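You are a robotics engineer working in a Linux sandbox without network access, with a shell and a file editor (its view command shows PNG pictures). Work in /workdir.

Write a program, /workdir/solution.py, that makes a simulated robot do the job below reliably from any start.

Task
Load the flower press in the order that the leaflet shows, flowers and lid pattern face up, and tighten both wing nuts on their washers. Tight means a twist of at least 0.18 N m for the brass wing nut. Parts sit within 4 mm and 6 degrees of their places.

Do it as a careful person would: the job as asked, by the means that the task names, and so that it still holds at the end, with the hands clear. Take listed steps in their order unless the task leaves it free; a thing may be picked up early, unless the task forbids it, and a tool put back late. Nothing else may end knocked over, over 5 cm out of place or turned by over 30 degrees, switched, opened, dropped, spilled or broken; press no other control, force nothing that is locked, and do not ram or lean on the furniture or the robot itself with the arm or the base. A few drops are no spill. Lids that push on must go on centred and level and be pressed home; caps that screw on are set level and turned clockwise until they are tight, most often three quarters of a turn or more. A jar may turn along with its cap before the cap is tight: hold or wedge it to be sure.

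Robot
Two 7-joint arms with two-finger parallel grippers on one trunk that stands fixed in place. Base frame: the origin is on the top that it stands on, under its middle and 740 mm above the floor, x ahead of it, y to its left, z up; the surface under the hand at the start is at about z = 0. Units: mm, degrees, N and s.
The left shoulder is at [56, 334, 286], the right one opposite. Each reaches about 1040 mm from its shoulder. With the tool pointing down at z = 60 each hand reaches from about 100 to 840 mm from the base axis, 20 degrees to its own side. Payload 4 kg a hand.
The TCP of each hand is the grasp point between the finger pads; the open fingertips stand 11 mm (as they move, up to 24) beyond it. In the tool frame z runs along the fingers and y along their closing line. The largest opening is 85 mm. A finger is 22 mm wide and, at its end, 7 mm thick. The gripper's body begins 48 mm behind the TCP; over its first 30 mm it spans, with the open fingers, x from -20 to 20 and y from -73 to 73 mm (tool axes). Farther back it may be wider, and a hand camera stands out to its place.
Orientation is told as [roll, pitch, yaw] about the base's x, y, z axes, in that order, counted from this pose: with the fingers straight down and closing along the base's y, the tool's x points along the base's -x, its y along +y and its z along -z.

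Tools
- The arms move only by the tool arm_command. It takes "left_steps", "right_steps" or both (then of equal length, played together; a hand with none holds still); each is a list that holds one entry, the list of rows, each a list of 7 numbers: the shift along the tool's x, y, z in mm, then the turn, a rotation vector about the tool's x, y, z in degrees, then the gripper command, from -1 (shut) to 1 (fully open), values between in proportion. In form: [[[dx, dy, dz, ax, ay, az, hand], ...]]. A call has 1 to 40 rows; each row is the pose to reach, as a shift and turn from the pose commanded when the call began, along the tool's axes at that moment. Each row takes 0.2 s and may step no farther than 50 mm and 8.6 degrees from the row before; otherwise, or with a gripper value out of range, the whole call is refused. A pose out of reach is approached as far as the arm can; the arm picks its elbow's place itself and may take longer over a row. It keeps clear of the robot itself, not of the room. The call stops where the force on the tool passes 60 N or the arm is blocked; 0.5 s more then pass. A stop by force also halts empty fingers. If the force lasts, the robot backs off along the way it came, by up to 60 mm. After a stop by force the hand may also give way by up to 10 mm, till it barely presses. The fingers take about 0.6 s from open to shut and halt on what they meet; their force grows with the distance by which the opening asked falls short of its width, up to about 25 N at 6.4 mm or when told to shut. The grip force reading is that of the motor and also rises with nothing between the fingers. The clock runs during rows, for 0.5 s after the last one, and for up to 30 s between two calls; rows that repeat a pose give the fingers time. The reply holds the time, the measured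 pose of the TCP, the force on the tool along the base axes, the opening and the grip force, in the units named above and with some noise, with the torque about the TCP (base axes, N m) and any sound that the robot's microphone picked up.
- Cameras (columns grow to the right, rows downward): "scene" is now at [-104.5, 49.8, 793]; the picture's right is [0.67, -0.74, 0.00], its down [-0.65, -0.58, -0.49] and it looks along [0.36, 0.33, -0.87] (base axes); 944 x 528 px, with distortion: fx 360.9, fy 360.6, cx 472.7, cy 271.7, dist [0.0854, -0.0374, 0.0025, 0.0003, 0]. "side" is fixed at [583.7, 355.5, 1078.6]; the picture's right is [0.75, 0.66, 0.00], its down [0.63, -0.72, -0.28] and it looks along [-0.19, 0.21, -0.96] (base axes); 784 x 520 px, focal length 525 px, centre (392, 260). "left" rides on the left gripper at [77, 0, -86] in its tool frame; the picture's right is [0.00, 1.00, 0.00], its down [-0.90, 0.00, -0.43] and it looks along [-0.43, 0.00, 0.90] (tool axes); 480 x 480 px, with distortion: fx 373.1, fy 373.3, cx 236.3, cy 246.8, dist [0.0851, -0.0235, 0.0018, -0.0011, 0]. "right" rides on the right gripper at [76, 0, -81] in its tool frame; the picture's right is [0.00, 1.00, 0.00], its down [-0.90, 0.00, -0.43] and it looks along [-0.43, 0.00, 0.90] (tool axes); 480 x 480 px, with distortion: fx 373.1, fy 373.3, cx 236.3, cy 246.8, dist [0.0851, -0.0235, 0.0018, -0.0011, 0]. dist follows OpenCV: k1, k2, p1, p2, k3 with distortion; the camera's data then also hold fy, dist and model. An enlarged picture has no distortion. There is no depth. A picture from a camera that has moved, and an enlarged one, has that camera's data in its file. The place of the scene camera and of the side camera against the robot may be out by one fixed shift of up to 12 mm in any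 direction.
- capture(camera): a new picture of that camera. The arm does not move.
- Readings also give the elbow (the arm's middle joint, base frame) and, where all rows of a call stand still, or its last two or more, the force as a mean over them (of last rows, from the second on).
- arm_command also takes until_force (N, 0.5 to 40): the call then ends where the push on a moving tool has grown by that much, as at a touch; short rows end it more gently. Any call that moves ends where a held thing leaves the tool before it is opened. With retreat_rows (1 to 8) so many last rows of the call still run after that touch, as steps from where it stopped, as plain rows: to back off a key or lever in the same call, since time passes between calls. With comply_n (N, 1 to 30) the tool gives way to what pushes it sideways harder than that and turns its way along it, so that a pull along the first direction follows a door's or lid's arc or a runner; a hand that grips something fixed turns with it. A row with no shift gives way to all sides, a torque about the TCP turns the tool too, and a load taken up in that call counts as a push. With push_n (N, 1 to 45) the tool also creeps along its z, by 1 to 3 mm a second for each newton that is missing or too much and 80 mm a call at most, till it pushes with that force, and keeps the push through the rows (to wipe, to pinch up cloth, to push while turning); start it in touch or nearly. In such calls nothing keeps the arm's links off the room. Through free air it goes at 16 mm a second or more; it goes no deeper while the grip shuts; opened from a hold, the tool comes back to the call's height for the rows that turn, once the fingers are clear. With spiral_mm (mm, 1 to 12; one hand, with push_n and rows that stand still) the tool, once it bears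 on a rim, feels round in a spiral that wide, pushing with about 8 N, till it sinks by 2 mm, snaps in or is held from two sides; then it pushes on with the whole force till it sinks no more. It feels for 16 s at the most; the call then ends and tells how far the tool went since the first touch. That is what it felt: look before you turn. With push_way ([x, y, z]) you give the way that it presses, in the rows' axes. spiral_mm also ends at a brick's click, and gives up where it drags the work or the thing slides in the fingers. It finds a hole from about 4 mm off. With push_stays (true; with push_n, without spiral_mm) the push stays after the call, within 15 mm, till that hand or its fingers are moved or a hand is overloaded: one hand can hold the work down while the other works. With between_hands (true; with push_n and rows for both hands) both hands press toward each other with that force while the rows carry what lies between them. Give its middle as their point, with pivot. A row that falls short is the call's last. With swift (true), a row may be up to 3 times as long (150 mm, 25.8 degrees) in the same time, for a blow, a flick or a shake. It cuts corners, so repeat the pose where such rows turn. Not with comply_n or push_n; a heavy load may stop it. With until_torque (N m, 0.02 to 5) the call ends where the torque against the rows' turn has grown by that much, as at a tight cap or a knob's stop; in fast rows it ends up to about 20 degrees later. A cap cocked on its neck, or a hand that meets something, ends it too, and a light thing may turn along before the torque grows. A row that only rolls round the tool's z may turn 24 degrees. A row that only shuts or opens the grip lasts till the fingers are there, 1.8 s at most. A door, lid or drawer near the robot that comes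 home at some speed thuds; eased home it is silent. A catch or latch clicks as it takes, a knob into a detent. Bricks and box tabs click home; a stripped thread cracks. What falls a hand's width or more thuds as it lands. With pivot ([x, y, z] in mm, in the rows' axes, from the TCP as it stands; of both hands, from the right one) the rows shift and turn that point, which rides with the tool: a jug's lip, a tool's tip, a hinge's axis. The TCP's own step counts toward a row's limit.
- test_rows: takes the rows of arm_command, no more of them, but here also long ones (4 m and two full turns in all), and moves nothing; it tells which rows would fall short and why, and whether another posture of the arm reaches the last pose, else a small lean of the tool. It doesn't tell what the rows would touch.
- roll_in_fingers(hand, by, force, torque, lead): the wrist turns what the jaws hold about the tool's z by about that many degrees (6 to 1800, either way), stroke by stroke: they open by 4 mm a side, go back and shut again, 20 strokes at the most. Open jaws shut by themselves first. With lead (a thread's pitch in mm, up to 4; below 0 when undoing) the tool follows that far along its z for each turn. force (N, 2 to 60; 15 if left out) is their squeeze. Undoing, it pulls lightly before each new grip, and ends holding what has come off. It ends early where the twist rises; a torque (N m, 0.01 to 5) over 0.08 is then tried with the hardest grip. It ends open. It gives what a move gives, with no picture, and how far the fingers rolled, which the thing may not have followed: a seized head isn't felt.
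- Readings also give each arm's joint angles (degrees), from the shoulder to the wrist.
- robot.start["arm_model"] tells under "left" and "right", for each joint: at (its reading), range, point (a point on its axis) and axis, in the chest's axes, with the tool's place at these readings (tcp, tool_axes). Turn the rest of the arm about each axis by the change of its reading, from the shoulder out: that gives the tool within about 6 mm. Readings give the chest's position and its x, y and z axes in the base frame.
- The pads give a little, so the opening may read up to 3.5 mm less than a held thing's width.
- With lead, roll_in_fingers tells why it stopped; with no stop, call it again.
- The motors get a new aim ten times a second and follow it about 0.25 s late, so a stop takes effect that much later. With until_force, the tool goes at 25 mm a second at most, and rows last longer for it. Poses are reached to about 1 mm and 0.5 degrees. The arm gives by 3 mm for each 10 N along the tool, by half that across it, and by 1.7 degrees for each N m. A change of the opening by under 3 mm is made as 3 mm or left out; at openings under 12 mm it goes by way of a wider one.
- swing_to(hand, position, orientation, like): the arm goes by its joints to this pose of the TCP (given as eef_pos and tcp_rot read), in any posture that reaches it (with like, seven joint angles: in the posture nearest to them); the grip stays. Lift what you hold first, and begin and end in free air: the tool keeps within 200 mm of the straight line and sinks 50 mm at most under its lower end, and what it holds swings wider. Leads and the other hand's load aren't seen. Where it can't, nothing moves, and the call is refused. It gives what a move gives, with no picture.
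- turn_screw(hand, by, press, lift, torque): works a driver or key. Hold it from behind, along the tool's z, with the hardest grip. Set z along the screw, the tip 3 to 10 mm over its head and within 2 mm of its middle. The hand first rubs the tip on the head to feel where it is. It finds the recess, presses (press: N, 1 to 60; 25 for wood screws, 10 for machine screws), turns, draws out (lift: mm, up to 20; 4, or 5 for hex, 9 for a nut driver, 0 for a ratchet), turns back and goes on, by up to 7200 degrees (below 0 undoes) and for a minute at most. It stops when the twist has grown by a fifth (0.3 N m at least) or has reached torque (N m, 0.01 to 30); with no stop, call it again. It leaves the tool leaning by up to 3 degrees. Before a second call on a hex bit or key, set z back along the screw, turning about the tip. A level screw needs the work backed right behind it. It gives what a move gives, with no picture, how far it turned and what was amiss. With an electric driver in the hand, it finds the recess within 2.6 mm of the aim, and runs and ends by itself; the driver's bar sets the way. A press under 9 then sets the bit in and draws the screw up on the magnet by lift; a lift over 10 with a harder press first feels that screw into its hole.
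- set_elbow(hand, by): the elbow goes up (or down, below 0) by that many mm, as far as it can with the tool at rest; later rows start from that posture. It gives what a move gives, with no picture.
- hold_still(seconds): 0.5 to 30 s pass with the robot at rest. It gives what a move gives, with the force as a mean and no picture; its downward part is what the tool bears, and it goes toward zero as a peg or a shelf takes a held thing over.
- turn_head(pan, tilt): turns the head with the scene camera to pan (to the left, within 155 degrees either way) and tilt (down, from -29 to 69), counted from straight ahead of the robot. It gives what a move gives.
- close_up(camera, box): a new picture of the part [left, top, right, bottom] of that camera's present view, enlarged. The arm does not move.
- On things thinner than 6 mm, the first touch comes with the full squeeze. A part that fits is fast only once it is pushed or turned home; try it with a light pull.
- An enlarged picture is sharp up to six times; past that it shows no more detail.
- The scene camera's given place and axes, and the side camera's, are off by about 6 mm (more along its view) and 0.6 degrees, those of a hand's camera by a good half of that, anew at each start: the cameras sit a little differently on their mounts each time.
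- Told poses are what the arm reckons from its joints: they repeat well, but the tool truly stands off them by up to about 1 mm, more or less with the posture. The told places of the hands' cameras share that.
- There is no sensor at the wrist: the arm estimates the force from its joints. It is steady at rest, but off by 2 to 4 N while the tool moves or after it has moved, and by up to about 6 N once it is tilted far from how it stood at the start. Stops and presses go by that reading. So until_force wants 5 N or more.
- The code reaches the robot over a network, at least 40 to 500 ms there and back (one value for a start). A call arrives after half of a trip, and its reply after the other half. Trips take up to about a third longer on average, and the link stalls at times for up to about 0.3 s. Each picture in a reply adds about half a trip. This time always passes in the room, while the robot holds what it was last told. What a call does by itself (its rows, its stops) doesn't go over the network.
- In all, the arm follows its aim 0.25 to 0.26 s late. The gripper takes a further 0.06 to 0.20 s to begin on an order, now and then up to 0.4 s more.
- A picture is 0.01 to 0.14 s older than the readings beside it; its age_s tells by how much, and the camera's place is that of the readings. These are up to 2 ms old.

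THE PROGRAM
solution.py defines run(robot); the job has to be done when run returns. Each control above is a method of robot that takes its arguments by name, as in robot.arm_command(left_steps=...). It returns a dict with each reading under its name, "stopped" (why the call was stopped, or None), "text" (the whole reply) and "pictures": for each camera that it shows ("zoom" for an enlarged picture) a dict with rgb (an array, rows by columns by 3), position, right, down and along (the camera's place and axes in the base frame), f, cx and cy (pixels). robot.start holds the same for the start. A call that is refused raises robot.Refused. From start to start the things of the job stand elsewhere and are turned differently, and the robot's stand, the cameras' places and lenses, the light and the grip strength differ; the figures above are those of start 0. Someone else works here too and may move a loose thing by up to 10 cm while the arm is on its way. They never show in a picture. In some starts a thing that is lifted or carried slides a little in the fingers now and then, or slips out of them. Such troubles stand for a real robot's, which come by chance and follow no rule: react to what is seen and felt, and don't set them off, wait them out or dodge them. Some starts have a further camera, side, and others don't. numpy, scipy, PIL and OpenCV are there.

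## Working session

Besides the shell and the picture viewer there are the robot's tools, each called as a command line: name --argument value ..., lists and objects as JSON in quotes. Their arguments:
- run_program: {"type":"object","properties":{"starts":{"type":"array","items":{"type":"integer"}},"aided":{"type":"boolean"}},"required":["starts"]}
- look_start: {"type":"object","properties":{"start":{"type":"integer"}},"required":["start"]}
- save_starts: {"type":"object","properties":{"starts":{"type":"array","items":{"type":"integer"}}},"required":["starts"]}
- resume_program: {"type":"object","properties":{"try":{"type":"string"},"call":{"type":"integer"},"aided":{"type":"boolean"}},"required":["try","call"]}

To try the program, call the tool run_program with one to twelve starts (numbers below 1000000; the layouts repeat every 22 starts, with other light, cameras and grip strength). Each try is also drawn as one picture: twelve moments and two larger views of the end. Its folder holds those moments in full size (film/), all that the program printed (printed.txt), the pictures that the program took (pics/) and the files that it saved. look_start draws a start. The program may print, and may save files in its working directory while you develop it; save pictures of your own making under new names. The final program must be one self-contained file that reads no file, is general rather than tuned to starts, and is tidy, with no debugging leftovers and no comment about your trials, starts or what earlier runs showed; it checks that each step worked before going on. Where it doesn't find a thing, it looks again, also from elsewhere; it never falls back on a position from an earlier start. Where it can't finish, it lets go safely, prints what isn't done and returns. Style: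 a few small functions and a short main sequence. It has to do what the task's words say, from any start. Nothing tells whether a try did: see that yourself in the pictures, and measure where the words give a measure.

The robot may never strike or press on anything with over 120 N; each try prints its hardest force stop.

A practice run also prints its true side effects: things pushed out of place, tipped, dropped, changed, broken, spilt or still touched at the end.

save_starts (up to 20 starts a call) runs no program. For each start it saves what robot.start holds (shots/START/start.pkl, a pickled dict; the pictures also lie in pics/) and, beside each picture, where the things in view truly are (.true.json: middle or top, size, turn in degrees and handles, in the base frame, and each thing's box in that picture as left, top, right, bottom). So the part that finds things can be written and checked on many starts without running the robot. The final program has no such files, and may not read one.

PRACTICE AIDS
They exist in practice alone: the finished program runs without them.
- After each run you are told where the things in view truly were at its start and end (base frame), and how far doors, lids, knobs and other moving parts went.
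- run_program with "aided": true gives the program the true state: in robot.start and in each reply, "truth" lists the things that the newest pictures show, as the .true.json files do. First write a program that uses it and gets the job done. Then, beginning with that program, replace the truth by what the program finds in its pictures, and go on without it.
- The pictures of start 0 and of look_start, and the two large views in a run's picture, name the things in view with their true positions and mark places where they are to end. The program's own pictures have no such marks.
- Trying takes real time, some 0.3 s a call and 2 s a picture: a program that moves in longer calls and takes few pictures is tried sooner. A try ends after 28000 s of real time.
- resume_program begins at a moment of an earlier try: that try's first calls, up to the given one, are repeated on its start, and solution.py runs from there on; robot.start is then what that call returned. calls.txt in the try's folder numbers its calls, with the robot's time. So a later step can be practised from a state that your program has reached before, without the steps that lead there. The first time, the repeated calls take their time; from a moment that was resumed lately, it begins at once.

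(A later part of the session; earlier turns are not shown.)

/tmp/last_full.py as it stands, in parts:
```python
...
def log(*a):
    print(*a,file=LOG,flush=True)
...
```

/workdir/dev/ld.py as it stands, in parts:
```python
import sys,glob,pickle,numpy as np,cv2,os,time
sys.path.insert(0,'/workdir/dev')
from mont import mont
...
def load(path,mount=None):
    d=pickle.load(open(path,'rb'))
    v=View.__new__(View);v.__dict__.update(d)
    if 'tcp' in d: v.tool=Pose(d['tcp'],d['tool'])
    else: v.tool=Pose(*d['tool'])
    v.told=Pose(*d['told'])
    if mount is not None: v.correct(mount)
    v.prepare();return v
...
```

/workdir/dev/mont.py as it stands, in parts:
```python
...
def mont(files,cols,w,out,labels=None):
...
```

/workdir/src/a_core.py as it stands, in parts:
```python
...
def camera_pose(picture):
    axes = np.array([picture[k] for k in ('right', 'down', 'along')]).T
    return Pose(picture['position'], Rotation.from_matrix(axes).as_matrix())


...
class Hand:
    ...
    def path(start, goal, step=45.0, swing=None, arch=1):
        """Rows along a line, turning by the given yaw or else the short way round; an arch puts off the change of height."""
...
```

run_program --starts '[44,45,46,47,48,49,50,52,54,55,75,82]'

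```text
start 44: the program ran to its end; ended at 967 s after 734 calls; force stops 0; side effects: none; picture: runs/046_start44/film.png
truly, at the start (base frame, mm): flower press base middle [422.0, 599.0, 33.0], turned 111.0 degrees; corrugated card layer middle [643.0, 649.0, 14.0], turned -176.0 degrees; blue daisy blotter middle [178.0, 503.0, 14.0], turned 175.0 degrees; corrugated card layer middle [185.0, 586.0, 14.0], turned 175.0 degrees; cream fern blotter middle [648.0, 566.0, 14.0], turned -176.0 degrees; corrugated card layer middle [653.0, 483.0, 14.0], turned -176.0 degrees; pink viola blotter middle [192.0, 669.0, 14.0], turned 175.0 degrees; corrugated card layer middle [172.0, 421.0, 14.0], turned 175.0 degrees; wooden press lid middle [658.0, 401.0, 17.0], turned -176.0 degrees; steel washer middle [457.0, 403.0, 16.0], turned 170.0 degrees; steel washer middle [408.0, 411.0, 16.0], turned 170.0 degrees; brass wing nut middle [350.0, 379.0, 6.0], turned -67.0 degrees; brass wing nut middle [342.0, 650.0, 6.0], turned 93.0 degrees; flower press leaflet middle [451.0, 210.0, 133.0], turned 173.0 degrees; pressing block middle [290.0, -200.0, 18.0], turned 20.0 degrees; white tray middle [580.0, -35.0, 12.0], turned 0.0 degrees
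truly, at the end (base frame, mm): flower press base middle [419.0, 601.0, 33.0], turned 109.0 degrees; corrugated card layer middle [419.0, 600.0, 25.0], turned 109.0 degrees; blue daisy blotter middle [420.0, 600.0, 22.0], turned -71.0 degrees; corrugated card layer middle [420.0, 600.0, 41.0], turned -71.0 degrees; cream fern blotter middle [420.0, 600.0, 29.0], turned 109.0 degrees; corrugated card layer middle [419.0, 601.0, 18.0], turned -71.0 degrees; pink viola blotter middle [420.0, 601.0, 37.0], turned -71.0 degrees; corrugated card layer middle [420.0, 601.0, 33.0], turned -71.0 degrees; wooden press lid middle [420.0, 601.0, 48.0], turned 110.0 degrees; steel washer middle [396.0, 669.0, 54.0], turned 167.0 degrees; steel washer middle [444.0, 532.0, 54.0], turned -174.0 degrees; brass wing nut middle [396.0, 670.0, 65.0], turned -125.0 degrees; brass wing nut middle [443.0, 532.0, 64.0], turned -150.0 degrees; hardware block middle [433.0, 409.0, 8.0], turned 168.0 degrees; flower press leaflet middle [451.0, 210.0, 133.0], turned 173.0 degrees; ribbed drying rack middle [182.0, 545.0, 6.0], turned 175.0 degrees
truly, parts that move: pink mailer left inner wall turns from 90 (shut) to 0 (open) degrees: 0 at the start, 0 to 0 on the way, 0 at the end; pink mailer left wall top turns from 90 (shut) to 0 (open) degrees: 0 at the start, 0 to 0 on the way, 0 at the end
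A wing nut is tight at 0.39 N m.
A wing nut is tight at 0.36 N m.
The press is loaded and both wing nuts are tight.

start 45: the program ran to its end; ended at 1124 s after 822 calls; force stops 0; side effects: none; picture: runs/046_start45/film.png
truly, at the start (base frame, mm): flower press base middle [450.0, 607.0, 33.0], turned -128.0 degrees; corrugated card layer middle [638.0, 655.0, 14.0], turned -177.0 degrees; blue daisy blotter middle [216.0, 499.0, 14.0], turned 178.0 degrees; corrugated card layer middle [219.0, 582.0, 14.0], turned 178.0 degrees; cream fern blotter middle [641.0, 572.0, 14.0], turned -177.0 degrees; corrugated card layer middle [645.0, 489.0, 14.0], turned -177.0 degrees; pink viola blotter middle [221.0, 665.0, 14.0], turned 178.0 degrees; corrugated card layer middle [213.0, 416.0, 14.0], turned 178.0 degrees; wooden press lid middle [649.0, 406.0, 17.0], turned -177.0 degrees; steel washer middle [456.0, 409.0, 16.0], turned -174.0 degrees; steel washer middle [406.0, 404.0, 16.0], turned -174.0 degrees; brass wing nut middle [341.0, 537.0, 6.0], turned -7.0 degrees; brass wing nut middle [408.0, 474.0, 6.0], turned 55.0 degrees; flower press leaflet middle [447.0, 243.0, 133.0], turned -177.0 degrees; white tray middle [580.0, -35.0, 12.0], turned 0.0 degrees; ribbed drying rack middle [217.0, 541.0, 6.0], turned 178.0 degrees
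truly, at the end (base frame, mm): flower press base middle [437.0, 622.0, 33.0], turned -146.0 degrees; corrugated card layer middle [437.0, 621.0, 25.0], turned -146.0 degrees; blue daisy blotter middle [437.0, 621.0, 22.0], turned -146.0 degrees; corrugated card layer middle [437.0, 621.0, 33.0], turned -146.0 degrees; cream fern blotter middle [436.0, 621.0, 29.0], turned -146.0 degrees; corrugated card layer middle [437.0, 622.0, 18.0], turned -146.0 degrees; pink viola blotter middle [437.0, 621.0, 37.0], turned 34.0 degrees; corrugated card layer middle [437.0, 622.0, 41.0], turned -146.0 degrees; wooden press lid middle [436.0, 622.0, 48.0], turned -146.0 degrees; steel washer middle [376.0, 581.0, 54.0], turned 168.0 degrees; steel washer middle [498.0, 662.0, 54.0], turned 168.0 degrees; brass wing nut middle [497.0, 662.0, 64.0], turned 179.0 degrees; brass wing nut middle [376.0, 581.0, 64.0], turned -147.0 degrees; flower press leaflet middle [447.0, 243.0, 133.0], turned -177.0 degrees; hardware block middle [431.0, 406.0, 8.0], turned -174.0 degrees; ribbed drying rack middle [217.0, 541.0, 6.0], turned 178.0 degrees
truly, parts that move: pink mailer left inner wall turns from 90 (shut) to 0 (open) degrees: 0 at the start, 0 to 0 on the way, 0 at the end
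Trying again: the part has slipped out of the fingers.
Trying again: the part has slipped out of the fingers.
A wing nut is tight at 0.43 N m.
A wing nut is tight at 0.38 N m.
The press is loaded and both wing nuts are tight.

start 46: the program ran to its end; ended at 1309 s after 797 calls; force stops 0; side effects: none; picture: runs/046_start46/film.png
truly, at the start (base frame, mm): flower press base middle [419.0, 581.0, 33.0], turned -179.0 degrees; corrugated card layer middle [651.0, 648.0, 14.0], turned -177.0 degrees; blue daisy blotter middle [169.0, 498.0, 14.0], turned 179.0 degrees; corrugated card layer middle [170.0, 581.0, 14.0], turned 179.0 degrees; cream fern blotter middle [655.0, 565.0, 14.0], turned -177.0 degrees; corrugated card layer middle [660.0, 482.0, 14.0], turned -177.0 degrees; pink viola blotter middle [172.0, 664.0, 14.0], turned 179.0 degrees; corrugated card layer middle [168.0, 415.0, 14.0], turned 179.0 degrees; wooden press lid middle [664.0, 399.0, 17.0], turned -177.0 degrees; steel washer middle [452.0, 388.0, 16.0], turned 179.0 degrees; steel washer middle [402.0, 388.0, 16.0], turned 179.0 degrees; brass wing nut middle [443.0, 655.0, 6.0], turned 61.0 degrees; brass wing nut middle [377.0, 474.0, 6.0], turned -173.0 degrees; flower press leaflet middle [523.0, 221.0, 133.0], turned -176.0 degrees; white tray middle [580.0, -35.0, 12.0], turned 0.0 degrees; pink mailer left inner wall middle [-33.0, 570.0, 2.0], turned to 0.0 degrees (shut 90.0, open 0.0)
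truly, at the end (base frame, mm): flower press base middle [419.0, 578.0, 33.0], turned 180.0 degrees; corrugated card layer middle [420.0, 578.0, 25.0], turned 0.0 degrees; blue daisy blotter middle [420.0, 578.0, 22.0], turned 180.0 degrees; corrugated card layer middle [419.0, 578.0, 33.0], turned 180.0 degrees; cream fern blotter middle [418.0, 577.0, 29.0], turned 180.0 degrees; corrugated card layer middle [419.0, 578.0, 18.0], turned -180.0 degrees; pink viola blotter middle [420.0, 578.0, 37.0], turned -180.0 degrees; corrugated card layer middle [420.0, 577.0, 41.0], turned 180.0 degrees; wooden press lid middle [419.0, 578.0, 48.0], turned 180.0 degrees; steel washer middle [492.0, 578.0, 54.0], turned 179.0 degrees; steel washer middle [346.0, 577.0, 54.0], turned 178.0 degrees; brass wing nut middle [346.0, 578.0, 64.0], turned -123.0 degrees; brass wing nut middle [492.0, 578.0, 64.0], turned -132.0 degrees; hardware block middle [427.0, 388.0, 8.0], turned 179.0 degrees; flower press leaflet middle [523.0, 221.0, 133.0], turned -176.0 degrees; ribbed drying rack middle [657.0, 523.0, 6.0], turned -177.0 degrees
truly, parts that move: pink mailer left inner wall turns from 90 (shut) to 0 (open) degrees: 0 at the start, 0 to 0 on the way, 0 at the end; pink mailer left wall top turns from 90 (shut) to 0 (open) degrees: 0 at the start, 0 to 0 on the way, 0 at the end
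Trying again: the part has slipped out of the fingers.
A wing nut is tight at 0.37 N m.
A wing nut is tight at 0.37 N m.
The press is loaded and both wing nuts are tight.

start 47: the program ran to its end; ended at 1052 s after 776 calls; force stops 0; side effects: none; picture: runs/046_start47/film.png
truly, at the start (base frame, mm): flower press base middle [433.0, 474.0, 33.0], turned -175.0 degrees; corrugated card layer middle [641.0, 668.0, 14.0], turned -175.0 degrees; blue daisy blotter middle [174.0, 494.0, 14.0], turned -179.0 degrees; corrugated card layer middle [172.0, 577.0, 14.0], turned -179.0 degrees; cream fern blotter middle [648.0, 586.0, 14.0], turned -175.0 degrees; corrugated card layer middle [655.0, 503.0, 14.0], turned -175.0 degrees; pink viola blotter middle [170.0, 660.0, 14.0], turned -179.0 degrees; corrugated card layer middle [175.0, 411.0, 14.0], turned -179.0 degrees; wooden press lid middle [662.0, 420.0, 17.0], turned -175.0 degrees; steel washer middle [445.0, 402.0, 16.0], turned 180.0 degrees; steel washer middle [395.0, 402.0, 16.0], turned 180.0 degrees; brass wing nut middle [339.0, 627.0, 6.0], turned 121.0 degrees; brass wing nut middle [406.0, 373.0, 8.0], turned -178.0 degrees; flower press leaflet middle [484.0, 225.0, 133.0], turned 175.0 degrees; ribbed drying rack middle [173.0, 535.0, 6.0], turned -179.0 degrees; white tray middle [580.0, -35.0, 12.0], turned 0.0 degrees
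truly, at the end (base frame, mm): flower press base middle [432.0, 472.0, 33.0], turned -177.0 degrees; corrugated card layer middle [432.0, 472.0, 25.0], turned -177.0 degrees; blue daisy blotter middle [432.0, 472.0, 22.0], turned -177.0 degrees; corrugated card layer middle [432.0, 472.0, 33.0], turned -177.0 degrees; cream fern blotter middle [431.0, 473.0, 29.0], turned -177.0 degrees; corrugated card layer middle [433.0, 472.0, 18.0], turned -178.0 degrees; pink viola blotter middle [432.0, 472.0, 37.0], turned 2.0 degrees; corrugated card layer middle [432.0, 473.0, 41.0], turned -178.0 degrees; wooden press lid middle [431.0, 473.0, 48.0], turned -177.0 degrees; steel washer middle [505.0, 476.0, 54.0], turned 179.0 degrees; steel washer middle [360.0, 469.0, 54.0], turned -180.0 degrees; brass wing nut middle [359.0, 469.0, 64.0], turned -164.0 degrees; brass wing nut middle [505.0, 476.0, 64.0], turned -180.0 degrees; hardware block middle [415.0, 402.0, 8.0], turned 180.0 degrees; flower press leaflet middle [484.0, 225.0, 133.0], turned 175.0 degrees; ribbed drying rack middle [652.0, 544.0, 6.0], turned -175.0 degrees
truly, parts that move: pink mailer left inner wall turns from 90 (shut) to 0 (open) degrees: 0 at the start, 0 to 0 on the way, 0 at the end; pink mailer left wall top turns from 90 (shut) to 0 (open) degrees: 0 at the start, 0 to 0 on the way, 0 at the end
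A wing nut is tight at 0.39 N m.
A wing nut is tight at 0.38 N m.
The press is loaded and both wing nuts are tight.

start 48: the program ran to its end; ended at 1324 s after 860 calls; force stops 0; side effects: none; picture: runs/046_start48/film.png
truly, at the start (base frame, mm): flower press base middle [413.0, 488.0, 33.0], turned 177.0 degrees; corrugated card layer middle [611.0, 670.0, 14.0], turned -175.0 degrees; blue daisy blotter middle [195.0, 494.0, 14.0], turned -180.0 degrees; corrugated card layer middle [195.0, 577.0, 14.0], turned -180.0 degrees; cream fern blotter middle [619.0, 588.0, 14.0], turned -175.0 degrees; corrugated card layer middle [626.0, 505.0, 14.0], turned -175.0 degrees; pink viola blotter middle [194.0, 660.0, 14.0], turned -180.0 degrees; corrugated card layer middle [195.0, 411.0, 14.0], turned -180.0 degrees; wooden press lid middle [634.0, 422.0, 17.0], turned -175.0 degrees; steel washer middle [443.0, 415.0, 16.0], turned 179.0 degrees; steel washer middle [393.0, 416.0, 16.0], turned 179.0 degrees; brass wing nut middle [383.0, 628.0, 6.0], turned -39.0 degrees; brass wing nut middle [449.0, 575.0, 6.0], turned 103.0 degrees; flower press leaflet middle [367.0, 256.0, 133.0], turned -180.0 degrees; ribbed drying rack middle [195.0, 536.0, 6.0], turned -180.0 degrees; white tray middle [580.0, -35.0, 12.0], turned 0.0 degrees
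truly, at the end (base frame, mm): flower press base middle [410.0, 488.0, 33.0], turned 176.0 degrees; corrugated card layer middle [412.0, 488.0, 25.0], turned 176.0 degrees; blue daisy blotter middle [411.0, 488.0, 22.0], turned 176.0 degrees; corrugated card layer middle [412.0, 489.0, 33.0], turned 176.0 degrees; cream fern blotter middle [411.0, 488.0, 29.0], turned 176.0 degrees; corrugated card layer middle [410.0, 489.0, 18.0], turned 176.0 degrees; pink viola blotter middle [411.0, 489.0, 37.0], turned -4.0 degrees; corrugated card layer middle [411.0, 488.0, 41.0], turned 176.0 degrees; wooden press lid middle [410.0, 489.0, 48.0], turned 176.0 degrees; steel washer middle [483.0, 483.0, 54.0], turned 178.0 degrees; steel washer middle [337.0, 494.0, 54.0], turned 177.0 degrees; brass wing nut middle [338.0, 493.0, 64.0], turned -122.0 degrees; brass wing nut middle [483.0, 483.0, 64.0], turned -155.0 degrees; hardware block middle [418.0, 415.0, 8.0], turned 179.0 degrees; flower press leaflet middle [367.0, 256.0, 133.0], turned -180.0 degrees; ribbed drying rack middle [195.0, 536.0, 6.0], turned -180.0 degrees
truly, parts that move: pink mailer left inner wall turns from 90 (shut) to 0 (open) degrees: 0 at the start, 0 to 0 on the way, 0 at the end; pink mailer left wall top turns from 90 (shut) to 0 (open) degrees: 0 at the start, 0 to 0 on the way, 0 at the end
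Trying again: the part has slipped out of the fingers.
Trying again: the part has slipped out of the fingers.
A wing nut is tight at 0.43 N m.
Trying again: the fingers closed on nothing.
A wing nut is tight at 0.40 N m.
The press is loaded and both wing nuts are tight.

start 49: the program ran to its end; ended at 1108 s after 816 calls; force stops 0; side effects: none; picture: runs/046_start49/film.png
truly, at the start (base frame, mm): flower press base middle [420.0, 508.0, 33.0], turned -180.0 degrees; corrugated card layer middle [617.0, 671.0, 14.0], turned -176.0 degrees; blue daisy blotter middle [201.0, 498.0, 14.0], turned -178.0 degrees; corrugated card layer middle [198.0, 581.0, 14.0], turned -178.0 degrees; cream fern blotter middle [624.0, 589.0, 14.0], turned -176.0 degrees; corrugated card layer middle [630.0, 506.0, 14.0], turned -176.0 degrees; pink viola blotter middle [195.0, 664.0, 14.0], turned -178.0 degrees; corrugated card layer middle [204.0, 415.0, 14.0], turned -178.0 degrees; wooden press lid middle [636.0, 423.0, 17.0], turned -176.0 degrees; steel washer middle [431.0, 384.0, 16.0], turned 179.0 degrees; steel washer middle [381.0, 385.0, 16.0], turned 179.0 degrees; brass wing nut middle [473.0, 619.0, 6.0], turned 143.0 degrees; brass wing nut middle [355.0, 448.0, 6.0], turned 60.0 degrees; flower press leaflet middle [466.0, 204.0, 133.0], turned -170.0 degrees; hardware block middle [406.0, 385.0, 8.0], turned 179.0 degrees; white tray middle [580.0, -35.0, 12.0], turned 0.0 degrees
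truly, at the end (base frame, mm): flower press base middle [420.0, 508.0, 33.0], turned 179.0 degrees; corrugated card layer middle [419.0, 508.0, 25.0], turned 179.0 degrees; blue daisy blotter middle [419.0, 508.0, 22.0], turned 179.0 degrees; corrugated card layer middle [420.0, 508.0, 33.0], turned 179.0 degrees; cream fern blotter middle [419.0, 509.0, 29.0], turned 179.0 degrees; corrugated card layer middle [419.0, 508.0, 18.0], turned 179.0 degrees; pink viola blotter middle [419.0, 508.0, 37.0], turned -1.0 degrees; corrugated card layer middle [419.0, 508.0, 41.0], turned 179.0 degrees; wooden press lid middle [419.0, 508.0, 48.0], turned 179.0 degrees; steel washer middle [493.0, 507.0, 54.0], turned -179.0 degrees; steel washer middle [347.0, 508.0, 54.0], turned 178.0 degrees; brass wing nut middle [493.0, 507.0, 64.0], turned -165.0 degrees; brass wing nut middle [347.0, 509.0, 64.0], turned -149.0 degrees; flower press leaflet middle [466.0, 204.0, 133.0], turned -170.0 degrees; hardware block middle [406.0, 385.0, 8.0], turned 179.0 degrees; ribbed drying rack middle [627.0, 547.0, 6.0], turned -176.0 degrees
truly, parts that move: pink mailer left inner wall turns from 90 (shut) to 0 (open) degrees: 0 at the start, 0 to 0 on the way, 0 at the end
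A wing nut is tight at 0.39 N m.
A wing nut is tight at 0.36 N m.
The press is loaded and both wing nuts are tight.

start 50: the program ran to its end; ended at 1451 s after 993 calls; force stops 0; side effects: none; picture: runs/046_start50/film.png
truly, at the start (base frame, mm): flower press base middle [407.0, 576.0, 33.0], turned 26.0 degrees; corrugated card layer middle [655.0, 653.0, 14.0], turned 178.0 degrees; blue daisy blotter middle [197.0, 476.0, 14.0], turned -176.0 degrees; corrugated card layer middle [191.0, 559.0, 14.0], turned -176.0 degrees; cream fern blotter middle [652.0, 571.0, 14.0], turned 178.0 degrees; corrugated card layer middle [649.0, 488.0, 14.0], turned 178.0 degrees; pink viola blotter middle [185.0, 642.0, 14.0], turned -176.0 degrees; corrugated card layer middle [203.0, 393.0, 14.0], turned -176.0 degrees; wooden press lid middle [646.0, 405.0, 17.0], turned 178.0 degrees; steel washer middle [442.0, 373.0, 16.0], turned -178.0 degrees; steel washer middle [392.0, 372.0, 16.0], turned -178.0 degrees; brass wing nut middle [346.0, 681.0, 6.0], turned 143.0 degrees; brass wing nut middle [408.0, 471.0, 6.0], turned -153.0 degrees; flower press leaflet middle [355.0, 213.0, 133.0], turned -177.0 degrees; white tray middle [580.0, -35.0, 12.0], turned 0.0 degrees; pressing block middle [290.0, -200.0, 18.0], turned 20.0 degrees
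truly, at the end (base frame, mm): flower press base middle [397.0, 590.0, 33.0], turned 10.0 degrees; corrugated card layer middle [396.0, 589.0, 25.0], turned 10.0 degrees; blue daisy blotter middle [396.0, 590.0, 22.0], turned -169.0 degrees; corrugated card layer middle [396.0, 590.0, 33.0], turned -170.0 degrees; cream fern blotter middle [396.0, 589.0, 29.0], turned 10.0 degrees; corrugated card layer middle [397.0, 590.0, 18.0], turned -170.0 degrees; pink viola blotter middle [396.0, 589.0, 37.0], turned -170.0 degrees; corrugated card layer middle [397.0, 589.0, 41.0], turned -169.0 degrees; wooden press lid middle [396.0, 589.0, 48.0], turned -170.0 degrees; steel washer middle [468.0, 603.0, 54.0], turned 179.0 degrees; steel washer middle [325.0, 577.0, 54.0], turned 178.0 degrees; brass wing nut middle [325.0, 576.0, 64.0], turned -158.0 degrees; brass wing nut middle [469.0, 603.0, 64.0], turned -114.0 degrees; flower press leaflet middle [355.0, 213.0, 133.0], turned -177.0 degrees; hardware block middle [417.0, 372.0, 8.0], turned -178.0 degrees; ribbed drying rack middle [194.0, 518.0, 6.0], turned -176.0 degrees
truly, parts that move: pink mailer left inner wall turns from 90 (shut) to 0 (open) degrees: 0 at the start, 0 to 0 on the way, 0 at the end; pink mailer left wall top turns from 90 (shut) to 0 (open) degrees: 0 at the start, 0 to 0 on the way, 0 at the end
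Trying again: the part has slipped out of the fingers.
Trying again: the part has slipped out of the fingers.
Trying again: the part has slipped out of the fingers.
Trying again: the layer does not lie on the stack.
Trying again: the layer does not lie on the stack.
A wing nut is tight at 0.40 N m.
Trying again: the part has slipped out of the fingers.
A wing nut is tight at 0.45 N m.
The press is loaded and both wing nuts are tight.

start 52: the program ran to its end; ended at 1068 s after 775 calls; force stops 0; side effects: none; picture: runs/046_start52/film.png
truly, at the start (base frame, mm): flower press base middle [406.0, 487.0, 33.0], turned 174.0 degrees; corrugated card layer middle [625.0, 669.0, 14.0], turned -177.0 degrees; blue daisy blotter middle [208.0, 505.0, 14.0], turned 173.0 degrees; corrugated card layer middle [218.0, 587.0, 14.0], turned 173.0 degrees; cream fern blotter middle [629.0, 586.0, 14.0], turned -177.0 degrees; corrugated card layer middle [632.0, 503.0, 14.0], turned -177.0 degrees; pink viola blotter middle [228.0, 669.0, 14.0], turned 173.0 degrees; corrugated card layer middle [198.0, 422.0, 14.0], turned 173.0 degrees; wooden press lid middle [636.0, 420.0, 17.0], turned -177.0 degrees; steel washer middle [449.0, 402.0, 16.0], turned 176.0 degrees; steel washer middle [399.0, 406.0, 16.0], turned 176.0 degrees; brass wing nut middle [395.0, 611.0, 6.0], turned 37.0 degrees; brass wing nut middle [452.0, 606.0, 6.0], turned 98.0 degrees; flower press leaflet middle [509.0, 238.0, 133.0], turned 176.0 degrees; white tray middle [580.0, -35.0, 12.0], turned 0.0 degrees; pressing block middle [290.0, -200.0, 18.0], turned 20.0 degrees
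truly, at the end (base frame, mm): flower press base middle [405.0, 489.0, 33.0], turned 173.0 degrees; corrugated card layer middle [404.0, 489.0, 25.0], turned 173.0 degrees; blue daisy blotter middle [404.0, 488.0, 22.0], turned 172.0 degrees; corrugated card layer middle [404.0, 489.0, 33.0], turned 172.0 degrees; cream fern blotter middle [404.0, 489.0, 29.0], turned -8.0 degrees; corrugated card layer middle [405.0, 488.0, 18.0], turned 173.0 degrees; pink viola blotter middle [404.0, 489.0, 37.0], turned 172.0 degrees; corrugated card layer middle [404.0, 488.0, 41.0], turned 173.0 degrees; wooden press lid middle [404.0, 489.0, 48.0], turned -7.0 degrees; steel washer middle [476.0, 479.0, 54.0], turned 174.0 degrees; steel washer middle [332.0, 497.0, 54.0], turned 174.0 degrees; brass wing nut middle [332.0, 498.0, 64.0], turned -149.0 degrees; brass wing nut middle [477.0, 479.0, 64.0], turned -138.0 degrees; hardware block middle [424.0, 404.0, 8.0], turned 176.0 degrees; flower press leaflet middle [509.0, 238.0, 133.0], turned 176.0 degrees; ribbed drying rack middle [213.0, 546.0, 6.0], turned 173.0 degrees
truly, parts that move: pink mailer left inner wall turns from 90 (shut) to 0 (open) degrees: 0 at the start, 0 to 0 on the way, 0 at the end; pink mailer left wall top turns from 90 (shut) to 0 (open) degrees: 0 at the start, 0 to 0 on the way, 0 at the end
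A wing nut is tight at 0.37 N m.
A wing nut is tight at 0.39 N m.
The press is loaded and both wing nuts are tight.

start 54: the program ran to its end; ended at 1195 s after 776 calls; force stops 0; side effects: none; picture: runs/046_start54/film.png
truly, at the start (base frame, mm): flower press base middle [415.0, 494.0, 33.0], turned 169.0 degrees; corrugated card layer middle [631.0, 671.0, 14.0], turned -176.0 degrees; blue daisy blotter middle [187.0, 509.0, 14.0], turned -174.0 degrees; corrugated card layer middle [178.0, 591.0, 14.0], turned -174.0 degrees; cream fern blotter middle [637.0, 588.0, 14.0], turned -176.0 degrees; corrugated card layer middle [643.0, 505.0, 14.0], turned -176.0 degrees; pink viola blotter middle [169.0, 674.0, 14.0], turned -174.0 degrees; corrugated card layer middle [196.0, 426.0, 14.0], turned -174.0 degrees; wooden press lid middle [649.0, 422.0, 17.0], turned -176.0 degrees; steel washer middle [430.0, 399.0, 16.0], turned -176.0 degrees; steel washer middle [380.0, 395.0, 16.0], turned -176.0 degrees; brass wing nut middle [423.0, 641.0, 6.0], turned 143.0 degrees; brass wing nut middle [399.0, 569.0, 6.0], turned 12.0 degrees; flower press leaflet middle [424.0, 227.0, 133.0], turned -175.0 degrees; ribbed drying rack middle [640.0, 547.0, 6.0], turned -176.0 degrees; hardware block middle [405.0, 397.0, 8.0], turned -176.0 degrees
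truly, at the end (base frame, mm): flower press base middle [414.0, 494.0, 33.0], turned 168.0 degrees; corrugated card layer middle [414.0, 495.0, 25.0], turned -11.0 degrees; blue daisy blotter middle [415.0, 495.0, 22.0], turned 169.0 degrees; corrugated card layer middle [415.0, 495.0, 33.0], turned 168.0 degrees; cream fern blotter middle [415.0, 494.0, 29.0], turned 168.0 degrees; corrugated card layer middle [414.0, 494.0, 18.0], turned 168.0 degrees; pink viola blotter middle [415.0, 494.0, 37.0], turned 168.0 degrees; corrugated card layer middle [415.0, 495.0, 41.0], turned 168.0 degrees; wooden press lid middle [415.0, 495.0, 48.0], turned 168.0 degrees; steel washer middle [486.0, 480.0, 54.0], turned -177.0 degrees; steel washer middle [343.0, 509.0, 54.0], turned -176.0 degrees; brass wing nut middle [343.0, 509.0, 64.0], turned -129.0 degrees; brass wing nut middle [486.0, 480.0, 64.0], turned -150.0 degrees; hardware block middle [405.0, 397.0, 8.0], turned -176.0 degrees; flower press leaflet middle [424.0, 227.0, 133.0], turned -175.0 degrees; ribbed drying rack middle [183.0, 550.0, 6.0], turned -174.0 degrees
truly, parts that move: pink mailer left inner wall turns from 90 (shut) to 0 (open) degrees: 0 at the start, 0 to 0 on the way, 0 at the end; pink mailer left wall top turns from 90 (shut) to 0 (open) degrees: 0 at the start, 0 to 0 on the way, 0 at the end
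A wing nut is tight at 0.40 N m.
A wing nut is tight at 0.41 N m.
The press is loaded and both wing nuts are tight.

start 55: the program ran to its end; ended at 1161 s after 848 calls; force stops 0; side effects: none; picture: runs/046_start55/film.png
truly, at the start (base frame, mm): flower press base middle [499.0, 537.0, 33.0], turned 86.0 degrees; corrugated card layer middle [641.0, 659.0, 14.0], turned -176.0 degrees; blue daisy blotter middle [202.0, 497.0, 14.0], turned -177.0 degrees; corrugated card layer middle [198.0, 580.0, 14.0], turned -177.0 degrees; cream fern blotter middle [647.0, 576.0, 14.0], turned -176.0 degrees; corrugated card layer middle [653.0, 493.0, 14.0], turned -176.0 degrees; pink viola blotter middle [194.0, 663.0, 14.0], turned -177.0 degrees; corrugated card layer middle [206.0, 414.0, 14.0], turned -177.0 degrees; wooden press lid middle [659.0, 410.0, 17.0], turned -176.0 degrees; steel washer middle [448.0, 397.0, 16.0], turned -179.0 degrees; steel washer middle [398.0, 397.0, 16.0], turned -179.0 degrees; brass wing nut middle [407.0, 464.0, 6.0], turned -128.0 degrees; brass wing nut middle [358.0, 660.0, 6.0], turned -89.0 degrees; flower press leaflet middle [430.0, 250.0, 133.0], turned 179.0 degrees; hardware block middle [423.0, 397.0, 8.0], turned -179.0 degrees; ribbed drying rack middle [650.0, 534.0, 6.0], turned -176.0 degrees
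truly, at the end (base frame, mm): flower press base middle [494.0, 540.0, 33.0], turned 77.0 degrees; corrugated card layer middle [495.0, 540.0, 25.0], turned -103.0 degrees; blue daisy blotter middle [495.0, 540.0, 22.0], turned -102.0 degrees; corrugated card layer middle [494.0, 541.0, 33.0], turned -103.0 degrees; cream fern blotter middle [494.0, 540.0, 29.0], turned 78.0 degrees; corrugated card layer middle [495.0, 540.0, 18.0], turned -102.0 degrees; pink viola blotter middle [495.0, 540.0, 37.0], turned -103.0 degrees; corrugated card layer middle [496.0, 540.0, 41.0], turned -103.0 degrees; wooden press lid middle [495.0, 540.0, 48.0], turned -103.0 degrees; steel washer middle [479.0, 469.0, 54.0], turned 172.0 degrees; steel washer middle [510.0, 612.0, 54.0], turned 171.0 degrees; brass wing nut middle [479.0, 469.0, 64.0], turned -164.0 degrees; brass wing nut middle [510.0, 611.0, 64.0], turned 177.0 degrees; hardware block middle [423.0, 397.0, 8.0], turned -179.0 degrees; ribbed drying rack middle [650.0, 534.0, 6.0], turned -176.0 degrees; flower press leaflet middle [430.0, 250.0, 133.0], turned 179.0 degrees
truly, parts that move: pink mailer left inner wall turns from 90 (shut) to 0 (open) degrees: 0 at the start, 0 to 0 on the way, 0 at the end; pink mailer left wall top turns from 90 (shut) to 0 (open) degrees: 0 at the start, 0 to 0 on the way, 0 at the end
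A wing nut is tight at 0.39 N m.
A wing nut is tight at 0.43 N m.
The press is loaded and both wing nuts are tight.

start 75: the simulator could not run this start; take another

start 82: the program ran to its end; ended at 1681 s after 951 calls; force stops 0; side effects: none; picture: runs/046_start82/film.png
truly, at the start (base frame, mm): flower press base middle [569.0, -561.0, 33.0], turned 79.0 degrees; corrugated card layer middle [711.0, -767.0, 14.0], turned 91.0 degrees; blue daisy blotter middle [538.0, -336.0, 14.0], turned 81.0 degrees; corrugated card layer middle [620.0, -350.0, 14.0], turned 81.0 degrees; cream fern blotter middle [628.0, -769.0, 14.0], turned 91.0 degrees; corrugated card layer middle [545.0, -772.0, 14.0], turned 91.0 degrees; pink viola blotter middle [702.0, -363.0, 14.0], turned 81.0 degrees; corrugated card layer middle [456.0, -323.0, 14.0], turned 81.0 degrees; wooden press lid middle [462.0, -774.0, 17.0], turned 91.0 degrees; steel washer middle [441.0, -573.0, 16.0], turned 88.0 degrees; steel washer middle [443.0, -523.0, 16.0], turned 88.0 degrees; brass wing nut middle [670.0, -513.0, 6.0], turned 55.0 degrees; brass wing nut middle [498.0, -651.0, 6.0], turned 90.0 degrees; flower press leaflet middle [276.0, -592.0, 133.0], turned 84.0 degrees; pink mailer left lid wing middle [452.0, -26.0, 2.0], turned to 0.0 degrees (shut 90.0, open 0.0); wax melt box middle [480.0, -165.0, 9.0], turned 174.0 degrees
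truly, at the end (base frame, mm): flower press base middle [567.0, -560.0, 33.0], turned 77.0 degrees; corrugated card layer middle [567.0, -560.0, 41.0], turned 77.0 degrees; blue daisy blotter middle [567.0, -561.0, 22.0], turned 78.0 degrees; corrugated card layer middle [567.0, -561.0, 25.0], turned -103.0 degrees; cream fern blotter middle [568.0, -561.0, 29.0], turned -102.0 degrees; corrugated card layer middle [568.0, -560.0, 18.0], turned 77.0 degrees; pink viola blotter middle [567.0, -561.0, 37.0], turned 77.0 degrees; corrugated card layer middle [568.0, -561.0, 33.0], turned 78.0 degrees; wooden press lid middle [567.0, -561.0, 48.0], turned 77.0 degrees; steel washer middle [551.0, -632.0, 54.0], turned 67.0 degrees; steel washer middle [583.0, -489.0, 54.0], turned 78.0 degrees; brass wing nut middle [584.0, -489.0, 64.0], turned 25.0 degrees; brass wing nut middle [551.0, -632.0, 64.0], turned 125.0 degrees; hardware block middle [440.0, -548.0, 8.0], turned 87.0 degrees; pink mailer left lid wing middle [452.0, -26.0, 2.0], turned to 0.0 degrees (shut 90.0, open 0.0); wax melt box middle [480.0, -165.0, 9.0], turned 174.0 degrees
truly, parts that move: pink mailer left lid wing turns from 90 (shut) to 0 (open) degrees: 0 at the start, 0 to 0 on the way, 0 at the end; pink mailer left back ear turns from 90 (shut) to 0 (open) degrees: 0 at the start, 0 to 0 on the way, 0 at the end; pink mailer left inner wall turns from 90 (shut) to 0 (open) degrees: 0 at the start, 0 to 0 on the way, 0 at the end
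Trying again: the part has slipped out of the fingers.
Trying again: the layer caught on a bolt.
Trying again: the arm does not get there.
Trying again: the arm does not get there.
A wing nut is tight at 0.42 N m.
Trying again: the part has slipped out of the fingers.
A wing nut is tight at 0.40 N m.
The press is loaded and both wing nuts are tight.
```

```bash
cd /workdir; ls runs/046_start44 runs/046_start44/film; ls runs/046_start44/pics | wc -l; ls runs/046_start44/pics | tail -8; cat dev/pics.py; cat dev/mont.py; head -c 1500 runs/046_start44/calls.txt; tail -n 12 runs/046_start44/calls.txt | cut -c1-220
```

```text
runs/046_start44:
calls.txt
film
film.png
pics
printed.txt
solution.py

runs/046_start44/film:
00_0s.png
01_44s.png
02_85s.png
03_110s.png
04_156s.png
05_232s.png
06_323s.png
07_448s.png
08_615s.png
09_720s.png
10_846s.png
11_967s.png
540
770_left.json
770_left.png
779_left.json
779_left.png
786_left.json
786_left.png
787_zoom.json
787_zoom.png
"""python dev/pics.py RUN t0 t1 [capture] -> files of pictures taken between these robot times"""
import sys,glob,os
def pics(run,t0,t1,kind=('capture','close_up')):
    calls=[l.split() for l in open(f'/workdir/runs/{run}/calls.txt') if l[0].isdigit()]
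    calls=[c for c in calls if c[3] in('capture','close_up')]
    fs=sorted((f for f in glob.glob(f'/workdir/runs/{run}/pics/*.png') if not os.path.basename(f).startswith('000')),key=lambda f:int(os.path.basename(f).split('_')[0]))
    calls=calls[len(calls)-len(fs):]
    return [f for c,f in zip(calls,fs) if t0<=float(c[1])<=t1 and c[3] in kind]
if __name__=='__main__': print(' '.join(pics(sys.argv[1],float(sys.argv[2]),float(sys.argv[3]),sys.argv[4:] or ('capture','close_up'))))
import cv2,sys,numpy as np,os
def mont(files,cols,w,out,labels=None):
    ims=[]
    for i,f in enumerate(files):
        im=cv2.imread(f) if isinstance(f,str) else f
        im=cv2.resize(im,(w,int(im.shape[0]*w/im.shape[1])),interpolation=cv2.INTER_AREA if w<im.shape[1] else cv2.INTER_CUBIC)
        cv2.putText(im,labels[i] if labels else (os.path.basename(f) if isinstance(f,str) else str(i)),(4,16),0,0.5,(0,0,255),2)
        ims.append(im)
    h=max(i.shape[0] for i in ims)
    rows=(len(ims)+cols-1)//cols
    M=np.zeros((rows*h,cols*w,3),np.uint8)
    for i,im in enumerate(ims):
        M[i//cols*h:i//cols*h+im.shape[0],i%cols*w:i%cols*w+w]=im
    cv2.imwrite(out,M)
if __name__=='__main__':
    mont(sys.argv[4:],int(sys.argv[2]),int(sys.argv[3]),sys.argv[1])
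1 2.8 s arm_command
2 2.8 s capture
3 10.4 s arm_command
4 10.5 s capture
5 10.6 s close_up
6 10.8 s close_up
7 14.0 s arm_command
8 15.6 s set_elbow
9 15.6 s capture
10 15.7 s close_up
11 15.9 s close_up
12 17.4 s arm_command
13 17.4 s capture
14 17.5 s close_up
15 17.6 s close_up
16 21.1 s arm_command
17 21.1 s capture
18 21.3 s close_up
19 21.4 s close_up
20 24.9 s arm_command
21 24.9 s capture
22 25.0 s close_up
23 25.2 s close_up
24 26.6 s arm_command
25 26.7 s capture
26 26.8 s close_up
27 26.9 s close_up
28 30.4 s arm_command
29 32.1 s set_elbow
30 32.2 s capture
31 32.3 s close_up
32 32.5 s close_up
33 33.6 s arm_command
34 36.1 s arm_command
35 36.2 s capture
36 44.2 s arm_command
37 44.2 s capture
38 48.6 s arm_command
39 50.6 s arm_command
40 52.2 s arm_command
41 53.6 s arm_command
42 53.6 s capture
43 56.5 s arm_command
44 56.6 s capture
45 56.7 s close_up
46 56.8 s close_up
47 60.1 s arm_command
48 61.2 s arm_command
49 61.3 s capture
50 62.4 s arm_command
51 63.5 s arm_command
52 64.7 s arm_command
53 66.2 s arm_command
54 66.3 s capture
55 66.6 s close_up
56 69.2 s arm_command
57 70.2 s arm_command
58 73.9 s arm_command
59 74.0 s capture
60 74.0 s close_up
61 74.2 s close_up
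62 75.1 s arm_command
63 77.8 s arm_command
64 77.9 s capture
65 85.2 s arm_command
66 85.3 s capture
67 89.8 s arm_command
68 91.8 s arm_command
69 93.4 s arm_command
70 94.8 s arm_command
71 94.8 s capture
72 97.5 s arm_command
73 97.6 s capture
74 97.6 s close_up
75 97.8 s close_up
76 1723 953.5 s arm_command
724 954.6 s arm_command
725 954.7 s capture
726 955.9 s arm_command
727 957.0 s arm_command
728 958.6 s arm_command
729 959.7 s arm_command
730 961.9 s arm_command
731 963.6 s set_elbow
732 963.6 s capture
733 964.0 s close_up
734 966.8 s arm_command
```

View /workdir/runs/046_start50/film.png

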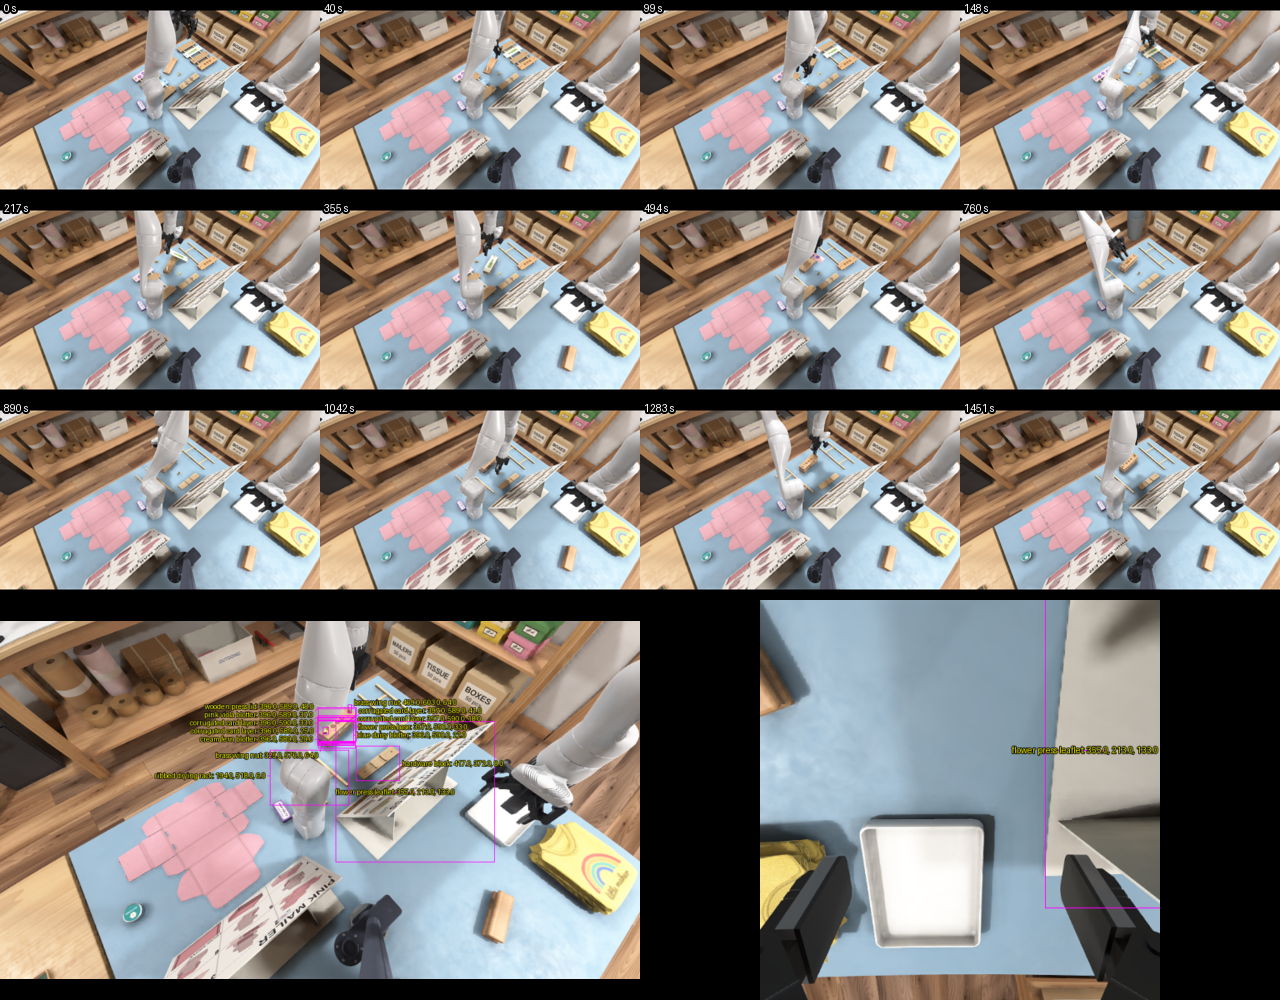

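```bash
cd /workdir && cat runs/046_start44/pics/786_left.json; echo; cat > dev/faces.py <<'EOF'
"""python dev/faces.py RUN start:x,y,yaw ... -> view/a.png: the stack's top with each blotter on it, and the end"""
import sys,glob,json,os,cv2,numpy as np
sys.path.insert(0,'/workdir/dev'); from mont import mont
def patch(f,x,y,yaw,z):
    j=json.load(open(f[:-4]+'.json')); im=cv2.imread(f)
    u,v=np.meshgrid(np.arange(-115,115,.7),np.arange(45,-45,-.7)); c,s=np.cos(np.radians(yaw)),np.sin(np.radians(yaw))
    P=np.stack([x+c*u-s*v,y+s*u+c*v,0*u+z],-1)-j['position']; L=P@np.array([j['right'],j['down'],j['along']]).T
    p=L[...,:2]/np.maximum(L[...,2:],1); k=j.get('dist',[0]*5); r=(p**2).sum(-1,keepdims=True); p=p*(1+k[0]*r+k[1]*r*r)
    p=(p*j['f']+[j['cx'],j['cy']]).astype(np.float32)
    return cv2.remap(im,p,None,cv2.INTER_LINEAR)
def kind(p):
    h,w=p.shape[:2]; b=np.median(np.vstack([p[h//2-33:h//2-27,w//2-60:w//2+60].reshape(-1,3),p[h//2+27:h//2+33,w//2-60:w//2+60].reshape(-1,3)]),0)
    return np.log((b[0]+8)/(b[2]+8)),np.log((b[1]+8)/(b[2]+8))
run=sys.argv[1]; ims=[];labs=[]
for a in sys.argv[2:]:
    st,p=a.split(':'); x,y,yaw=map(float,p.split(','))
    fs=sorted((f for f in glob.glob(f'/workdir/runs/{run}_start{st}/pics/*.png') if not os.path.basename(f).startswith('000')),key=lambda f:int(os.path.basename(f).split('_')[0]))
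    caps=[f for i,f in enumerate(fs[:-2]) if 'zoom' not in f and 'zoom' in fs[i+1] and 'zoom' in fs[i+2]]
    print(st,len(caps))
    for f in caps: 
        ims.append(patch(f,x,y,yaw,33)); labs.append(os.path.basename(f)[:3])
mont(ims,6,220,'/workdir/view/a.png',labs)
EOF
python dev/faces.py 046 50:407,576,26
```

```text
{"position": [464.3, 617.4, 231.9], "right": [0.3249, -0.9457, 0.0028], "down": [-0.8541, -0.2922, 0.4304], "along": [-0.4061, -0.1422, -0.9026], "f": 373.1, "cx": 236.3, "cy": 246.8, "fy": 373.3, "dist": [0.0851, -0.0235, 0.0018, -0.0011, 0], "model": "radial", "age_s": 0.044}
50 39
```

View /workdir/view/a.png

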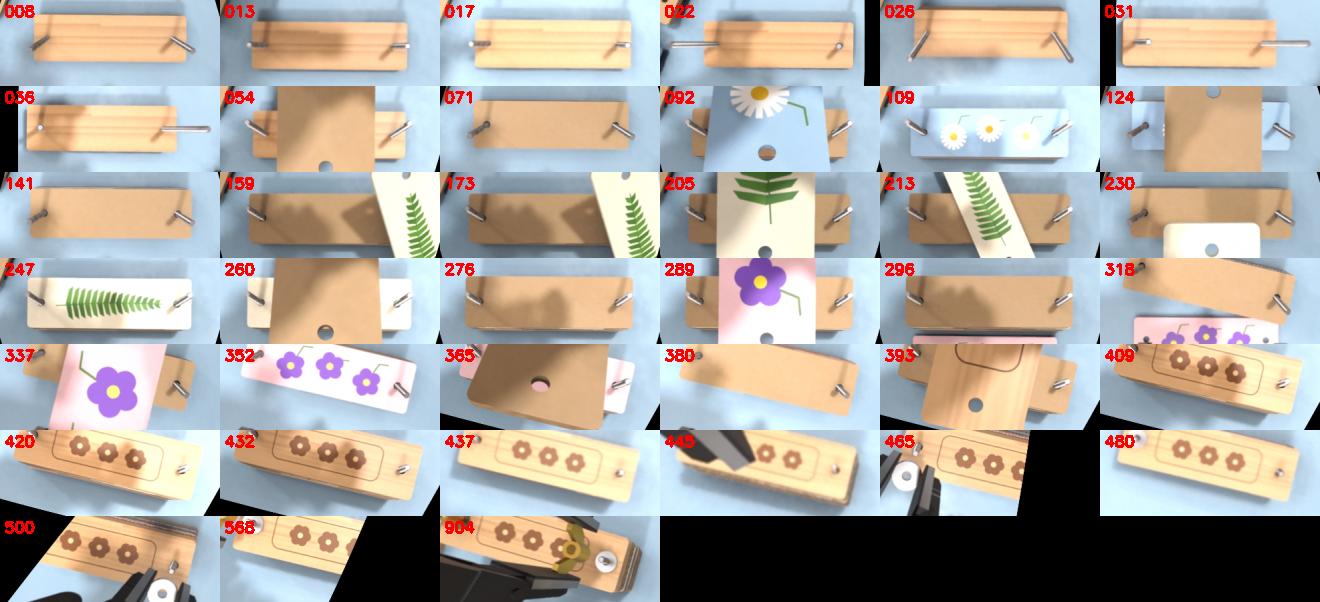

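```bash
cd /workdir && cat dev/ld.py; cat dev/c.sh; awk '$1>=372 && $1<=425' runs/046_start50/calls.txt | tr '\n' ';' | cut -c1-1800; ls runs/046_start50/pics | grep png | awk -F_ '$1>=400 && $1<=445' | tr '\n' ' '; cd runs/046_start50/pics; python /workdir/dev/mont.py /workdir/view/a.png 4 330 $(ls | grep 'left.png' | awk -F_ '$1>=405 && $1<=440')
```

```text
import sys,glob,pickle,numpy as np,cv2,os,time
sys.path.insert(0,'/workdir/dev')
from mont import mont
np.set_printoptions(precision=2,suppress=True,linewidth=200)
for _f in sorted(glob.glob('/workdir/src/*.py')): exec(compile(open(_f).read(),_f,'exec'))
def log(*a): print(*a)
def load(path,mount=None):
    d=pickle.load(open(path,'rb'))
    v=View.__new__(View);v.__dict__.update(d)
    if 'tcp' in d: v.tool=Pose(d['tcp'],d['tool'])
    else: v.tool=Pose(*d['tool'])
    v.told=Pose(*d['told'])
    if mount is not None: v.correct(mount)
    v.prepare();return v
def bgr(v): return np.ascontiguousarray(v.rgb[:,:,::-1])
def draw(v,shape,pose,im=None,col=(0,255,0),up=1):
    if im is None:
        im=bgr(v);im[v.clear==0]=im[v.clear==0]//4*3+np.array([0,0,40],np.uint8)
        im=cv2.resize(im,None,fx=up,fy=up,interpolation=cv2.INTER_CUBIC)
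    if pose is not None:
        pts,_=shape.edges(v,pose)
        for u in ((v.project(pose.at(pts))+.5)*up-.5).round().astype(int):
            if 0<=u[0]<im.shape[1] and 0<=u[1]<im.shape[0]: im[u[1],u[0]]=col
    return im
def ps(p): return f'{p.place} ypr{angles_of(p.axes@DOWNWARD)} s{p.support:.2f}/{p.seen:.2f}'
import json
def ckd(run,name): return eval(open(f'/workdir/runs/{run}/ck_{name}.txt').read())
def upp(p): return Pose(p[0],np.array(p[1]))
def pic(run,name,gap,d):
    j=json.load(open(f'/workdir/runs/{run}/pics/{name}.json')); j['rgb']=cv2.imread(f'/workdir/runs/{run}/pics/{name}.png')[:,:,::-1].copy()
    class H: pass
    h=H();h.gap=gap;h.camera=upp(d['camera']);h.mount=np.array(d['mount']);h.now=camera_pose(j)@h.camera.inverse()
    return View(j,h)
def _pl(p): return None
c(){ sed 's/ypr//g; s/  */ /g; s/np.float64//g; s/ s0.00.0.00//; s/\[ /[/g' | cut -c1-${1:-170}; }
lastpart(){ n=$(grep -n DONE runs/$1/log.txt | tail -1 | cut -d: -f1); sed -n "$n,\$p" runs/$1/log.txt; }
372 587.6 s arm_command;373 587.7 s capture;374 593.6 s arm_command;375 593.7 s capture;376 605.4 s arm_command;377 605.4 s capture;378 605.6 s close_up;379 605.7 s close_up;380 606.7 s arm_command;381 607.7 s arm_command;382 608.5 s arm_command;383 610.7 s arm_command;384 610.8 s capture;385 617.0 s arm_command;386 617.1 s capture;387 628.8 s arm_command;388 628.9 s capture;389 629.0 s close_up;390 629.2 s close_up;391 630.9 s arm_command;392 633.1 s arm_command;393 633.2 s capture;394 634.5 s close_up;395 635.0 s close_up;396 635.5 s close_up;397 635.9 s close_up;398 636.3 s close_up;399 636.7 s close_up;400 639.5 s arm_command;401 639.6 s capture;402 641.1 s close_up;403 641.6 s close_up;404 642.0 s close_up;405 642.4 s close_up;406 644.8 s arm_command;407 644.9 s capture;408 646.2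 s close_up;409 651.0 s arm_command;410 652.2 s arm_command;411 652.3 s capture;412 652.4 s close_up;413 654.8 s arm_command;414 656.7 s arm_command;415 657.9 s arm_command;416 659.3 s arm_command;417 659.4 s capture;418 659.6 s close_up;419 662.2 s arm_command;420 662.3 s capture;421 662.4 s close_up;422 662.6 s close_up;423 663.9 s arm_command;424 665.1 s arm_command;425 666.3 s arm_command;
403_left.png 404_zoom.png 409_left.png 410_zoom.png 411_zoom.png 416_left.png 418_left.png 420_left.png 421_zoom.png 422_zoom.png 427_left.png 430_left.png 432_left.png 433_zoom.png 434_zoom.png 437_left.png 438_zoom.png 439_zoom.png 440_zoom.png 441_zoom.png 442_zoom.png 443_zoom.png 445_left.png 
```

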